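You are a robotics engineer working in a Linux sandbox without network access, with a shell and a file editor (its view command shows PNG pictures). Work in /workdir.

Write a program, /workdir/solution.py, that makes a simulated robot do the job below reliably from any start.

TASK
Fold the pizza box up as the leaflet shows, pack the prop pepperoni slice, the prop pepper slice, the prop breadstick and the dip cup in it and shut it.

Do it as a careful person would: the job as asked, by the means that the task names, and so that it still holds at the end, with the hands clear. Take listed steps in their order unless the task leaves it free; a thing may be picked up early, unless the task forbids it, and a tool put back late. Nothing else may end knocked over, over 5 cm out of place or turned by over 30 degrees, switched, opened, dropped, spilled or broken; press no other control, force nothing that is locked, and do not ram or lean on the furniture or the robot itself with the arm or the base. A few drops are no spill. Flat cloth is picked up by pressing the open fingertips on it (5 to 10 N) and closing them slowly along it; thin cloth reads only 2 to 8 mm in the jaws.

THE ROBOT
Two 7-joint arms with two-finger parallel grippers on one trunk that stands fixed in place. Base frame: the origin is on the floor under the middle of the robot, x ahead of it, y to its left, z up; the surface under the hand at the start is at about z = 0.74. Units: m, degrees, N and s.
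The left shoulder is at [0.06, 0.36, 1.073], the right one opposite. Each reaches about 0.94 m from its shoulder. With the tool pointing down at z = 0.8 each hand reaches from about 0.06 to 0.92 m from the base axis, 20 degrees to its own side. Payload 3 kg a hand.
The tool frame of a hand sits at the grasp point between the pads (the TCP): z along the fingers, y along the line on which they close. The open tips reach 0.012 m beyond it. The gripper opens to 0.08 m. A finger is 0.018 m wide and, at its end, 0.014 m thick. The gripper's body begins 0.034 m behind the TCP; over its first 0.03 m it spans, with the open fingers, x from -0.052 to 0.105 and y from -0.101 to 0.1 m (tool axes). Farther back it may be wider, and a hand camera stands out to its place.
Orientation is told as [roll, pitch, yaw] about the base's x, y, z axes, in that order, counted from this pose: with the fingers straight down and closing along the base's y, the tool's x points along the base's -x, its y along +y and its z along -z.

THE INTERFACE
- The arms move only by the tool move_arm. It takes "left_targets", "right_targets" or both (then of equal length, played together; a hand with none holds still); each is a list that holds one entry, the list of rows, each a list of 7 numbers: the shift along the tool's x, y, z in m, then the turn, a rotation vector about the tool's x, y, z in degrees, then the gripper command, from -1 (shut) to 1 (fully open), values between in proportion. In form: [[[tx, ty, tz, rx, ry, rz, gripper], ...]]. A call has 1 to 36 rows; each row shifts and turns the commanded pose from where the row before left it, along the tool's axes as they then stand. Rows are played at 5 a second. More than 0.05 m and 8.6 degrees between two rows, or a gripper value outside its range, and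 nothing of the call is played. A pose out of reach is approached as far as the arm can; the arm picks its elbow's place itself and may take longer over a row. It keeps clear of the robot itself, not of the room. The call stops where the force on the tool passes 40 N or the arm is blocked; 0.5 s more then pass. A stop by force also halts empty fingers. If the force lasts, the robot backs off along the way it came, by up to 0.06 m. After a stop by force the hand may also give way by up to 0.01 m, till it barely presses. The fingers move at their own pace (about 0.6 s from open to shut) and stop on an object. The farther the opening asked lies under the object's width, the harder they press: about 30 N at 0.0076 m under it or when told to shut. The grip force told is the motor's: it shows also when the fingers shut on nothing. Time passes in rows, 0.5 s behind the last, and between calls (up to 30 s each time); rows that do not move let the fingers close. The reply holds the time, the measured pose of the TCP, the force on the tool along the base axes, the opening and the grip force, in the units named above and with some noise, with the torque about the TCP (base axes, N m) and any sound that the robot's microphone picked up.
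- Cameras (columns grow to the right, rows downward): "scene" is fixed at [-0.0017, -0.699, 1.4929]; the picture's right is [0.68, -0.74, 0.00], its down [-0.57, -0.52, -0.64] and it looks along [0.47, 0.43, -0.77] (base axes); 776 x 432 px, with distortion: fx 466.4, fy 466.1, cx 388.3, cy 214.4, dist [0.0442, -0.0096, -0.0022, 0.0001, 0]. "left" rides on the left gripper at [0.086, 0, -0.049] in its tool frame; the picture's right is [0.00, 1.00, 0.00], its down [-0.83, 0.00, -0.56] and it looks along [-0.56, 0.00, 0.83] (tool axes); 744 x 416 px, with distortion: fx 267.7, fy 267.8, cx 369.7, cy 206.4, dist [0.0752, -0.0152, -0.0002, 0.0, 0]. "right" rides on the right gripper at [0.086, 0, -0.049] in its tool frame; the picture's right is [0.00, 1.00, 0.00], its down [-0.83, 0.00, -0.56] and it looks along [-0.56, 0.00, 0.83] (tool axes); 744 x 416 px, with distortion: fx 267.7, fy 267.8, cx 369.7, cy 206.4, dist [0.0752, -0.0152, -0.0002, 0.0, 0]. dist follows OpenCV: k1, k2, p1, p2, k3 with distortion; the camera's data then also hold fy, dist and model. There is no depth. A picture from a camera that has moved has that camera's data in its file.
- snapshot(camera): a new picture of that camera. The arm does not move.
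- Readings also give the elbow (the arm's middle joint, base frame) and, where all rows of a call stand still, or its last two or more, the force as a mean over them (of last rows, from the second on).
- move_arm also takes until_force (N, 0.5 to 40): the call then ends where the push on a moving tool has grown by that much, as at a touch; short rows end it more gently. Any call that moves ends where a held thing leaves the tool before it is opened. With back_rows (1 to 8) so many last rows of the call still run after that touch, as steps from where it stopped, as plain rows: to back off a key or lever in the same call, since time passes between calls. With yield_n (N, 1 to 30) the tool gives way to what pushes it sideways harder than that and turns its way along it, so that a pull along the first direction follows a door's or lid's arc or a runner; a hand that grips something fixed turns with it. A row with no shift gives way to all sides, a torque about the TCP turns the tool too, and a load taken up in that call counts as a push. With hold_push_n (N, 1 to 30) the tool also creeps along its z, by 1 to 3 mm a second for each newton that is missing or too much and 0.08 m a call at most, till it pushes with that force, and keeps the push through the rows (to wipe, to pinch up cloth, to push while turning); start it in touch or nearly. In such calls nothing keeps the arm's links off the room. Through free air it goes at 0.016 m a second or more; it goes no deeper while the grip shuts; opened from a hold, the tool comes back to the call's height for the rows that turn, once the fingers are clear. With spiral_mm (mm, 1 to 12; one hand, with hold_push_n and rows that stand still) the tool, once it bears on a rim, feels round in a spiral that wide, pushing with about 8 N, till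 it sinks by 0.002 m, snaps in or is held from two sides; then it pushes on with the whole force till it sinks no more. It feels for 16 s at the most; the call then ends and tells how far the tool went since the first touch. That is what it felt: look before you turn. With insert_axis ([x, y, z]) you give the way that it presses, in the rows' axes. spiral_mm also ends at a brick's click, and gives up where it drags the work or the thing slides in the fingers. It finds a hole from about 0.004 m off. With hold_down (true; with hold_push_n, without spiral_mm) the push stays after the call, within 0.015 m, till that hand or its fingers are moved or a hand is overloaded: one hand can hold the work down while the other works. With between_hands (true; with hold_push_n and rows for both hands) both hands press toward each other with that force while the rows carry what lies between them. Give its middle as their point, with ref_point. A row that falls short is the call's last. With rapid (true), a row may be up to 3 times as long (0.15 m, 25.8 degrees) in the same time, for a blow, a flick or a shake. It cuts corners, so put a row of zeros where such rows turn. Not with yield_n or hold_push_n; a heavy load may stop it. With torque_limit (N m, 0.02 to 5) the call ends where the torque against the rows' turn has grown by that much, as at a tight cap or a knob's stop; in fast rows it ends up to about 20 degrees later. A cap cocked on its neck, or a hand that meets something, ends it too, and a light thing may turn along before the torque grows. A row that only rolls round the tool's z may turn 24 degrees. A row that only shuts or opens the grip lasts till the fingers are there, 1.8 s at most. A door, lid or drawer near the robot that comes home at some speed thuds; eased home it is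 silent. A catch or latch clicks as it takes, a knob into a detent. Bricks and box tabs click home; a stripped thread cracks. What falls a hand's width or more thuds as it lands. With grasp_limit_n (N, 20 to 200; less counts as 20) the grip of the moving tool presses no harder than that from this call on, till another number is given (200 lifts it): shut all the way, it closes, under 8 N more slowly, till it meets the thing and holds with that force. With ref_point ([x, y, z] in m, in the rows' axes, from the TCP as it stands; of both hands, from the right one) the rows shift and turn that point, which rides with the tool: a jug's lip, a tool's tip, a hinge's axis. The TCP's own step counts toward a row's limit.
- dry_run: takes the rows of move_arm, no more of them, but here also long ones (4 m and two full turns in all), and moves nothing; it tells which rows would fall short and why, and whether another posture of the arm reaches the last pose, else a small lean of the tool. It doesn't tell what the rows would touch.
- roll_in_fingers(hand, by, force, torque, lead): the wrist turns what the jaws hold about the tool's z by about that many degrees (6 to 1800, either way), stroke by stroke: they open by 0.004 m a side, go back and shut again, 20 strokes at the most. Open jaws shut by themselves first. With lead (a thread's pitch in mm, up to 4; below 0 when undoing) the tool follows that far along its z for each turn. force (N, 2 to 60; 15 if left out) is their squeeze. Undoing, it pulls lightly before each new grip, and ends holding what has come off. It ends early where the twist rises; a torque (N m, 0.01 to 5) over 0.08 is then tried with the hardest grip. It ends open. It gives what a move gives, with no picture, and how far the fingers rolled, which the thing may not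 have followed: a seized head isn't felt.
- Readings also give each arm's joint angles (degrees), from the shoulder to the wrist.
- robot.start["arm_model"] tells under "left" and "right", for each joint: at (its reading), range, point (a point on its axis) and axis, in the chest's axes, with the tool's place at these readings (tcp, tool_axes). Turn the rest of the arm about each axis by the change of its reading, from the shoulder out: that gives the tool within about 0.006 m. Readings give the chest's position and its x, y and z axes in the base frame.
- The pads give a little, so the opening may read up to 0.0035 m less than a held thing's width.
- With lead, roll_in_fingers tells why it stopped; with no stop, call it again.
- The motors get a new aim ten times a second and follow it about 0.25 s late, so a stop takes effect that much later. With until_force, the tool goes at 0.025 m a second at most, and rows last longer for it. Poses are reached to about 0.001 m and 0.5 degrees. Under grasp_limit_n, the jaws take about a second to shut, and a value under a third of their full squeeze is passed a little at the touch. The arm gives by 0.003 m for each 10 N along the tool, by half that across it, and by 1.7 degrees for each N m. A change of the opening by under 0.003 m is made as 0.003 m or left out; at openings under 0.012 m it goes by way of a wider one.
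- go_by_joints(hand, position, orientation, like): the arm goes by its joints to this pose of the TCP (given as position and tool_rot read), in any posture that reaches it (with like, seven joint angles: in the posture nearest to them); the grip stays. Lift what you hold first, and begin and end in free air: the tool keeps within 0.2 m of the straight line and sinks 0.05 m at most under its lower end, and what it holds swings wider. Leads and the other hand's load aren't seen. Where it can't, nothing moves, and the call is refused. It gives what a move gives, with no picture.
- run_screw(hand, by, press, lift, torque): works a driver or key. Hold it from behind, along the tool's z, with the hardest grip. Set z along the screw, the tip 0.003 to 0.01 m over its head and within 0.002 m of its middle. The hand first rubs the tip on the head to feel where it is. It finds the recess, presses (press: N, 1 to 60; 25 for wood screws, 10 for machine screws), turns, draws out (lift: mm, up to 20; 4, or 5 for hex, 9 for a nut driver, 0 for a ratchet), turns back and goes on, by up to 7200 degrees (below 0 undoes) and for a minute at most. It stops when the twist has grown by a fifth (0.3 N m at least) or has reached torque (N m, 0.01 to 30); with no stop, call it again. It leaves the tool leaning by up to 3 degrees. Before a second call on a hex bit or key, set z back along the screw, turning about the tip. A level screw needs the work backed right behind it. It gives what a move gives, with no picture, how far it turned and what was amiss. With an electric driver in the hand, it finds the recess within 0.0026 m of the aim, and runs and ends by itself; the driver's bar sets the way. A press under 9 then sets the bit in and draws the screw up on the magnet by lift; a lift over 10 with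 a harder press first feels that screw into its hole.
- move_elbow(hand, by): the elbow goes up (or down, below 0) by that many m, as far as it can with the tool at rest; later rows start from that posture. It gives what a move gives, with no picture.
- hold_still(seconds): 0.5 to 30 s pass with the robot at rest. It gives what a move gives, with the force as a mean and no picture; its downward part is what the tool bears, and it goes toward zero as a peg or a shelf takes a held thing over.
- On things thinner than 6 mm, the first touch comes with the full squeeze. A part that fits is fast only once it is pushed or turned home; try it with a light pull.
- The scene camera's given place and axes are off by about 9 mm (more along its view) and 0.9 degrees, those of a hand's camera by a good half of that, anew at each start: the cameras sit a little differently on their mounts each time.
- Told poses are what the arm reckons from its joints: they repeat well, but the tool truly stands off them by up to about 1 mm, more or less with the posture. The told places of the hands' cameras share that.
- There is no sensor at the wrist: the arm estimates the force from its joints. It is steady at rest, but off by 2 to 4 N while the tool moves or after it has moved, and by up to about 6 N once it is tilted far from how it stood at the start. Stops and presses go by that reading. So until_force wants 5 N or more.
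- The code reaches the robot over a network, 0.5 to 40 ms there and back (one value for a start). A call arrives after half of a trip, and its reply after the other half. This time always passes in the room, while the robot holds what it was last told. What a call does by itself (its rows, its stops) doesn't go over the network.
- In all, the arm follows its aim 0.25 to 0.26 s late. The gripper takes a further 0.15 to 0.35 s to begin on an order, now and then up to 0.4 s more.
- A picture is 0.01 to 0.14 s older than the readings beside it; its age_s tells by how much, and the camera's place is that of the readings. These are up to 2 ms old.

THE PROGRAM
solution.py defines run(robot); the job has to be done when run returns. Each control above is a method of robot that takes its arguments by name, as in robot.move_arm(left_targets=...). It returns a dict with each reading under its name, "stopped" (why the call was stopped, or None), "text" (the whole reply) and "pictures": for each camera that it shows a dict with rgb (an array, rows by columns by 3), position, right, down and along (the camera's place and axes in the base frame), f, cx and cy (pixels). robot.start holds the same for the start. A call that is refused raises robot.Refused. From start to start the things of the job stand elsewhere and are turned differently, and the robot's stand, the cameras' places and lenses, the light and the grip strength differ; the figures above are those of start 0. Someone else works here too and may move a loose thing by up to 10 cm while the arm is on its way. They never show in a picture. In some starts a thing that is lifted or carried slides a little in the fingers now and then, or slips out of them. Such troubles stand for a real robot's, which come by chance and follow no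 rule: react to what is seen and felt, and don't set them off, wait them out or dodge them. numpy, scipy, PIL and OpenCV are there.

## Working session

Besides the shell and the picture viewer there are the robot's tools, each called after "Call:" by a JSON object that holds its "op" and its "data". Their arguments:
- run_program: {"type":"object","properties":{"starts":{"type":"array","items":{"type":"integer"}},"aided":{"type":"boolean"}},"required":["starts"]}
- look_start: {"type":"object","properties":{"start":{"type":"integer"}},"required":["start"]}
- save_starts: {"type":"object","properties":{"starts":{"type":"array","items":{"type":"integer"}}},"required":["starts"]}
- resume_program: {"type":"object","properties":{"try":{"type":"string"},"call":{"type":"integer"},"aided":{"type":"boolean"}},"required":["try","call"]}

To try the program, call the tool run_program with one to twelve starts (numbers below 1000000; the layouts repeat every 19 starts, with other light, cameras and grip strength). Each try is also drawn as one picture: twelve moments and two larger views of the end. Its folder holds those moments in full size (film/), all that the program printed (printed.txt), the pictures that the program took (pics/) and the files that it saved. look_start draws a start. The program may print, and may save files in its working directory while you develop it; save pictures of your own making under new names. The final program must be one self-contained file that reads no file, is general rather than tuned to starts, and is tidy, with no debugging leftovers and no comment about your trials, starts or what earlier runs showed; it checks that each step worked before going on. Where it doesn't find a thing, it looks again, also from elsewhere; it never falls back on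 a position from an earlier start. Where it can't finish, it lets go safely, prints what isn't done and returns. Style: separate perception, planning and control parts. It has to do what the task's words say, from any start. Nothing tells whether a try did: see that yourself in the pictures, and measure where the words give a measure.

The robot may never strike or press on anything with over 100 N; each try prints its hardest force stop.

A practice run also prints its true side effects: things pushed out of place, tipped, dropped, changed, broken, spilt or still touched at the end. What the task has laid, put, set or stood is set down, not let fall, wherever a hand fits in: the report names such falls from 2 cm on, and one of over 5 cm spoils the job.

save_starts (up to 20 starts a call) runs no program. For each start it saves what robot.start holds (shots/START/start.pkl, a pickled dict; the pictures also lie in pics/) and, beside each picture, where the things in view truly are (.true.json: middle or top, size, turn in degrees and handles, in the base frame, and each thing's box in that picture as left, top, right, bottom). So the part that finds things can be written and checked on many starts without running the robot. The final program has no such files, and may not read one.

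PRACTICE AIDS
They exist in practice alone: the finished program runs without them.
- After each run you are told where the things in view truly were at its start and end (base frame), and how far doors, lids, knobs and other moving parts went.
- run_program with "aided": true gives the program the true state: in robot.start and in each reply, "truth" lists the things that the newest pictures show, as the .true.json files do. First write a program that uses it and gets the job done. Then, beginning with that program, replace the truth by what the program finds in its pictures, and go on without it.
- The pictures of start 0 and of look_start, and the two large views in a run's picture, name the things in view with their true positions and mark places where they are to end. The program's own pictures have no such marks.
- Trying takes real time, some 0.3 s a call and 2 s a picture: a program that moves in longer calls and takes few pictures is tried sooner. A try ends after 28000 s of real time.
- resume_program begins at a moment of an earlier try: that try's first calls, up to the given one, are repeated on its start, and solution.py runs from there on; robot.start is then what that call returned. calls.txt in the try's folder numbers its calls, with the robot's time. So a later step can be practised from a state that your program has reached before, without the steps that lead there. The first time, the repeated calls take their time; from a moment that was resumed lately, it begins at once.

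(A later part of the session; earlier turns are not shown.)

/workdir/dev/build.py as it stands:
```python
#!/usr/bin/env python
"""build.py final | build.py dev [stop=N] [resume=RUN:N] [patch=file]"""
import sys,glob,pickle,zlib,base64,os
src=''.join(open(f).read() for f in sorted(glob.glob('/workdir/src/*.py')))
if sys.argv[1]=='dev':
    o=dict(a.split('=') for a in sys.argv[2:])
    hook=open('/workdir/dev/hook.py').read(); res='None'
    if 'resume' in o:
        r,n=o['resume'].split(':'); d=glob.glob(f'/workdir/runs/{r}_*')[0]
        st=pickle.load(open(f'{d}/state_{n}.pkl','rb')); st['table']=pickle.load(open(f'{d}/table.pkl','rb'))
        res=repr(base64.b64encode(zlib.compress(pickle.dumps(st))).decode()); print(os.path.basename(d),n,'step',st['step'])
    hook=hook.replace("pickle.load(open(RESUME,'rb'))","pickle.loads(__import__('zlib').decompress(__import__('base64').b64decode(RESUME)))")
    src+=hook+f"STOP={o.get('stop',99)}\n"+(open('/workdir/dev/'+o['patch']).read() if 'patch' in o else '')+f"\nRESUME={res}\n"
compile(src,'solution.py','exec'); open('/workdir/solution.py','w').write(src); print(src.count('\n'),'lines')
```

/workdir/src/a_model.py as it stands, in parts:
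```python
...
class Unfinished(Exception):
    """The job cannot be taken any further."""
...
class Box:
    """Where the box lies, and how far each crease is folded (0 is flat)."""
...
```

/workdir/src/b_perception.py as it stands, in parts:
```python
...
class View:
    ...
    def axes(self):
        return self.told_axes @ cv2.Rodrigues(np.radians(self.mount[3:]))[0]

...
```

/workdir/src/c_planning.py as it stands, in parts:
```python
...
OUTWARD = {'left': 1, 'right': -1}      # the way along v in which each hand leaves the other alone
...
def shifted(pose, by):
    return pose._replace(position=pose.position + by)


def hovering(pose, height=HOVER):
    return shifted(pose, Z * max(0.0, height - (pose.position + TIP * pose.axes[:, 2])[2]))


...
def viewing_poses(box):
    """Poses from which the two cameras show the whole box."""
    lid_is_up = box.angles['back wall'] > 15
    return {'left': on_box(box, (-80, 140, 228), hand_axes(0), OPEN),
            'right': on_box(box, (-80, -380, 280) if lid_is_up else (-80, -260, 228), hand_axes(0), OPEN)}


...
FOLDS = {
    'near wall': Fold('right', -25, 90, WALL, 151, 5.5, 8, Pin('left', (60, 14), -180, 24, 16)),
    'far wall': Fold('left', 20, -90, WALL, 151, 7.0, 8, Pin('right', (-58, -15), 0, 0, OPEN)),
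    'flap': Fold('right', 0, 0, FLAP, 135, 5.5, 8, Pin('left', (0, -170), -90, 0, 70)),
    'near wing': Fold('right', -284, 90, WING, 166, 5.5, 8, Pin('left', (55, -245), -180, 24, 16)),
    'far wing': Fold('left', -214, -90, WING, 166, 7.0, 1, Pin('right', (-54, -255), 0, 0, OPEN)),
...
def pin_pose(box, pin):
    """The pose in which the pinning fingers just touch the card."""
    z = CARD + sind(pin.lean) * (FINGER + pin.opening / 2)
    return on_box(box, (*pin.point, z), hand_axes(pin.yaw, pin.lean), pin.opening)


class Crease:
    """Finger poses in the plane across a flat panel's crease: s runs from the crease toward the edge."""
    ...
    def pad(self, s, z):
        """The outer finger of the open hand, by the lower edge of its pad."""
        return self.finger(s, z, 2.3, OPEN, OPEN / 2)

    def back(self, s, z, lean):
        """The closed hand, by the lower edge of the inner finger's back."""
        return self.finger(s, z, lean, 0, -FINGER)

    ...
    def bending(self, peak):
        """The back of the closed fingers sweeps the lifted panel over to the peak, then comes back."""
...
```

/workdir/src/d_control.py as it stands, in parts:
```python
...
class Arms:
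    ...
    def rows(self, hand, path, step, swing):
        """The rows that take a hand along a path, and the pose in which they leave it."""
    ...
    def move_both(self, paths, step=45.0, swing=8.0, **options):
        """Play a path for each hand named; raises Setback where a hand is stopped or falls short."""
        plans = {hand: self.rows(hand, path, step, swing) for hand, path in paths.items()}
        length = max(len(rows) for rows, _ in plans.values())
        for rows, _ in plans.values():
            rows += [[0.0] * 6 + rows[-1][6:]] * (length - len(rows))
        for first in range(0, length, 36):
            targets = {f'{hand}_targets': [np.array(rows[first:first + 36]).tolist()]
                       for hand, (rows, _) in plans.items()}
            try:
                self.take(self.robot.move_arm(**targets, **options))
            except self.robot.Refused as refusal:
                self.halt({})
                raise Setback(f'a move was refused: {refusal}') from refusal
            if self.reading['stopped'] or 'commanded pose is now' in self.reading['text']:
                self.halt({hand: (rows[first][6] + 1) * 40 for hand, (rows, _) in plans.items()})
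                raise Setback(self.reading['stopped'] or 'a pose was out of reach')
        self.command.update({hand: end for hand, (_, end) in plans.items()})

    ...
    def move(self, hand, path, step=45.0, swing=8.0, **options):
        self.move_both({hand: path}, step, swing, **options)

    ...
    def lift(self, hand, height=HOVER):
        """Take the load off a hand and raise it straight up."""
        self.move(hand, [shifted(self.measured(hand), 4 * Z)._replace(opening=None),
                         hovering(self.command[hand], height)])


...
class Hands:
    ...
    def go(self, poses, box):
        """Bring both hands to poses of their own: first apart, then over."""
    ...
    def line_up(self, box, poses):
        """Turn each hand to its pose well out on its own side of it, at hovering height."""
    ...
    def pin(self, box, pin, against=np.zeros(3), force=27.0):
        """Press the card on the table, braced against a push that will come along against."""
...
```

```bash
cd /workdir; sed -i "s/if self.reading\['stopped'\] or 'commanded pose is now' in self.reading\['text'\]:/if self.reading['stopped'] or 'out of reach' in self.reading['text']:/" src/d_control.py
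cat > dev/p_dry.py <<'E'
import re
def dry(job,spy,plan):
    n=max(len(w) for w in plan.values()); kw={}
    for h,w in plan.items():
        at=job.arms.command[h]; rows=[]
        for q in list(w)+[w[-1]]*(n-len(w)):
            rows.append([float(x) for x in (*(at.axes.T@(q.position-at.position)/1000),*Rotation.from_matrix(at.axes.T@q.axes).as_rotvec(degrees=True),(40 if q.opening is None else q.opening)/40-1)]); at=q
        kw[h+'_targets']=[rows]
    t=spy.r.dry_run(**kw)['text']
    return sorted({int(x) for x in re.findall(r'row (\d+)',t)}),t
def PATCH(job,spy):
    def scan():
        for name,pose in (('near wall',(430,-110,0)),('near wall',(500,-110,0)),('near wall',(540,-110,0)),('near wall',(500,-110,15)),('near wall',(430,-110,15)),('far wall',(430,-110,0)),('far wall',(500,-110,0)),('far wall',(540,-110,0)),('far wall',(500,-110,15)),('near wing',(430,-20,0)),('near wing',(500,60,0)),('far wing',(430,-20,0)),('far wing',(500,60,0)),('far wing',(540,110,0))):
            b=Box(*pose); f=FOLDS[name]; c=Crease(b,name); pp=pin_pose(b,f.pin); e=f.height
            job.hands.go(viewing_poses(b),b); job.hands.line_up(b,{f.hand:c.pad(e+8,130),f.pin.hand:pp}); job.arms.move(f.pin.hand,[hovering(pp,90)])
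            o=[]; over,away=c.bending(f.peak); w=job.arms.command[f.hand]; sg=OUTWARD[f.hand]
            for q in (c.pad(e+8,130),c.pad(e+8,70),c.pad(e-6,0),over[0],over[14],over[-1],c.back(e/2,70,f.lean),away[-1]):
                dv=list(range(60,-61,-10))
                bad,t=dry(job,spy,{f.pin.hand:[pp],f.hand:[w,shifted(q,sg*120*b.axes[:,1])]+[shifted(q,sg*d*b.axes[:,1]) for d in dv]})
                o.append((-dv[bad[0]-3] if bad[0]>2 else 'X') if bad else '>'); o[-1]=str(o[-1])+('r' if bad and 'other arm' not in t else '')
            print(name,pose,' '.join(o),np.array(job.arms.reading[f.pin.hand+'_elbow'])*1000)
            job.arms.lift(f.pin.hand)
        raise Unfinished('end')
    job.fold_sides=scan
E
python dev/build.py dev resume=062:117 patch=p_dry.py
```

```text
062_start3 117 step 2
1788 lines
```

Call:
{"op": "resume_program", "data": {"try": "062_start3", "call": 117}}

```text
start 3: the program ran to its end; ended at 157 s after 7 calls; force stops 0; side effects: none; picture: runs/064_start3/film.png
truly, at the start (base frame, m): pizza box middle [0.643, -0.117, 0.741], turned 150.0 degrees; prop pepperoni slice middle [0.478, 0.217, 0.751], turned 111.0 degrees; pizza box inside top [0.643, -0.119, 0.743], turned 150.0 degrees; prop pepper slice middle [0.646, 0.308, 0.751], turned 128.0 degrees; prop breadstick middle [0.779, 0.35, 0.751], turned -109.0 degrees; dip cup middle [0.541, 0.36, 0.753], turned -30.0 degrees; pizza box right back ear middle [0.481, -0.164, 0.741], turned to 0.0 degrees (shut 90.0, open 0.0); pizza box right side middle [0.542, -0.058, 0.741], turned to 0.0 degrees (shut 90.0, open 0.0); pizza box back wall middle [0.582, -0.223, 0.741], turned to -0.0 degrees (shut 90.0, open 0.0); pizza box right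 lid wing middle [0.429, -0.273, 0.741], turned to 0.0 degrees (shut 90.0, open 0.0); pizza box lid middle [0.523, -0.324, 0.741], turned to 0.0 degrees (shut 90.0, open 0.0); pizza box right front ear middle [0.604, 0.048, 0.741], turned to -0.0 degrees (shut 90.0, open 0.0); pizza box left back ear middle [0.683, -0.281, 0.741], turned to 0.0 degrees (shut 90.0, open 0.0); pizza box left side middle [0.745, -0.176, 0.741], turned to 0.0 degrees (shut 90.0, open 0.0); pizza box front wall middle [0.705, -0.011, 0.741], turned to -0.0 degrees (shut 90.0, open 0.0); pizza box left lid wing middle [0.614, -0.381, 0.741], turned to 0.0 degrees (shut 90.0, open 0.0)
truly, at the end (base frame, m): pizza box middle [0.495, -0.115, 0.741], turned 176.0 degrees; prop pepperoni slice middle [0.411, 0.252, 0.751], turned 171.0 degrees; pizza box inside top [0.495, -0.117, 0.743], turned 176.0 degrees; prop pepper slice middle [0.646, 0.308, 0.751], turned 128.0 degrees; prop breadstick middle [0.779, 0.35, 0.751], turned -109.0 degrees; dip cup middle [0.541, 0.36, 0.753], turned -30.0 degrees; pizza box right lid wing middle [0.373, -0.351, 0.742], turned to 0.0 degrees (shut 90.0, open 0.0); pizza box right front ear middle [0.386, 0.014, 0.742], turned to 0.0 degrees (shut 90.0, open 0.0); pizza box right back ear middle [0.371, -0.229, 0.742], turned to 0.0 degrees (shut 90.0, open 0.0); pizza box wall top middle [0.504, 0.036, 0.742], turned to 0.0 degrees (shut 90.0, open 0.0); pizza box front wall middle [0.503, 0.007, 0.742], turned to 0.0 degrees (shut 90.0, open 0.0); pizza box inner wall middle [0.506, 0.064, 0.742], turned to -0.0 degrees (shut 90.0, open 0.0); pizza box lid middle [0.48, -0.354, 0.741], turned to 0.0 degrees (shut 90.0, open 0.0); pizza box lid flap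 middle [0.473, -0.466, 0.741], turned to 0.0 degrees (shut 90.0, open 0.0); pizza box right side middle [0.378, -0.108, 0.742], turned to 0.0 degrees (shut 90.0, open 0.0); pizza box back wall middle [0.487, -0.237, 0.741], turned to -0.0 degrees (shut 90.0, open 0.0)
truly, parts that move: pizza box right back ear turns from 90 (shut) to 0 (open) degrees: 0 at the start, 0 to 0 on the way, 0 at the end; pizza box right side turns from 90 (shut) to 0 (open) degrees: 0 at the start, 0 to 0 on the way, 0 at the end; pizza box back wall turns from 90 (shut) to 0 (open) degrees: -0 at the start, -0 to -0 on the way, -0 at the end; pizza box right lid wing turns from 90 (shut) to 0 (open) degrees: 0 at the start, 0 to 0 on the way, 0 at the end; pizza box lid turns from 90 (shut) to 0 (open) degrees: 0 at the start, 0 to 0 on the way, 0 at the end; pizza box right front ear turns from 90 (shut) to 0 (open) degrees: -0 at the start, -0 to -0 on the way, 0 at the end; pizza box left back ear turns from 90 (shut) to 0 (open) degrees: 0 at the start, 0 to 0 on the way, 0 at the end; pizza box left side turns from 90 (shut) to 0 (open) degrees: 0 at the start, 0 to 0 on the way, 0 at the end
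STOPPED fold the side walls : a pose was out of reach
    122 line_up:1115 t=155 l [421.   30.2 199.9] F[0.7 0.5 0.5] w19.5 r [ 321.5 -369.5  165.7] F[ 4.4  3.  -2.9] w80.0 right hand out of reach, approached as far as the arm can: row 12 (row 12: joint 2, 4 at its end (1 is at the shoulder); short by 0.005 m and 4.0 degrees)
clicks 0 real 8s
```

```bash
cd /workdir && ls && wc -l src/*.py dev/*.py
```

```text
dev
pics
runs
shots
solution.py
src
start0
v
   215 src/a_model.py
   393 src/b_perception.py
   378 src/c_planning.py
   392 src/d_control.py
   298 src/e_job.py
   129 dev/base.py
    14 dev/build.py
    21 dev/e1.py
    18 dev/e10.py
    13 dev/e11.py
    20 dev/e12.py
    15 dev/e2.py
    21 dev/e3.py
    12 dev/e4.py
    11 dev/e5.py
     8 dev/e6.py
    25 dev/e7.py
    30 dev/e8.py
    13 dev/e9.py
    20 dev/e_sides.py
   117 dev/fold.py
    16 dev/geo.py
    85 dev/hook.py
    16 dev/lay.py
    20 dev/mos.py
    24 dev/p_dry.py
    10 dev/show.py
    29 dev/t1.py
    32 dev/t2.py
    17 dev/t3.py
    12 dev/t4.py
    25 dev/tab.py
    14 dev/tools.py
  2463 total
```

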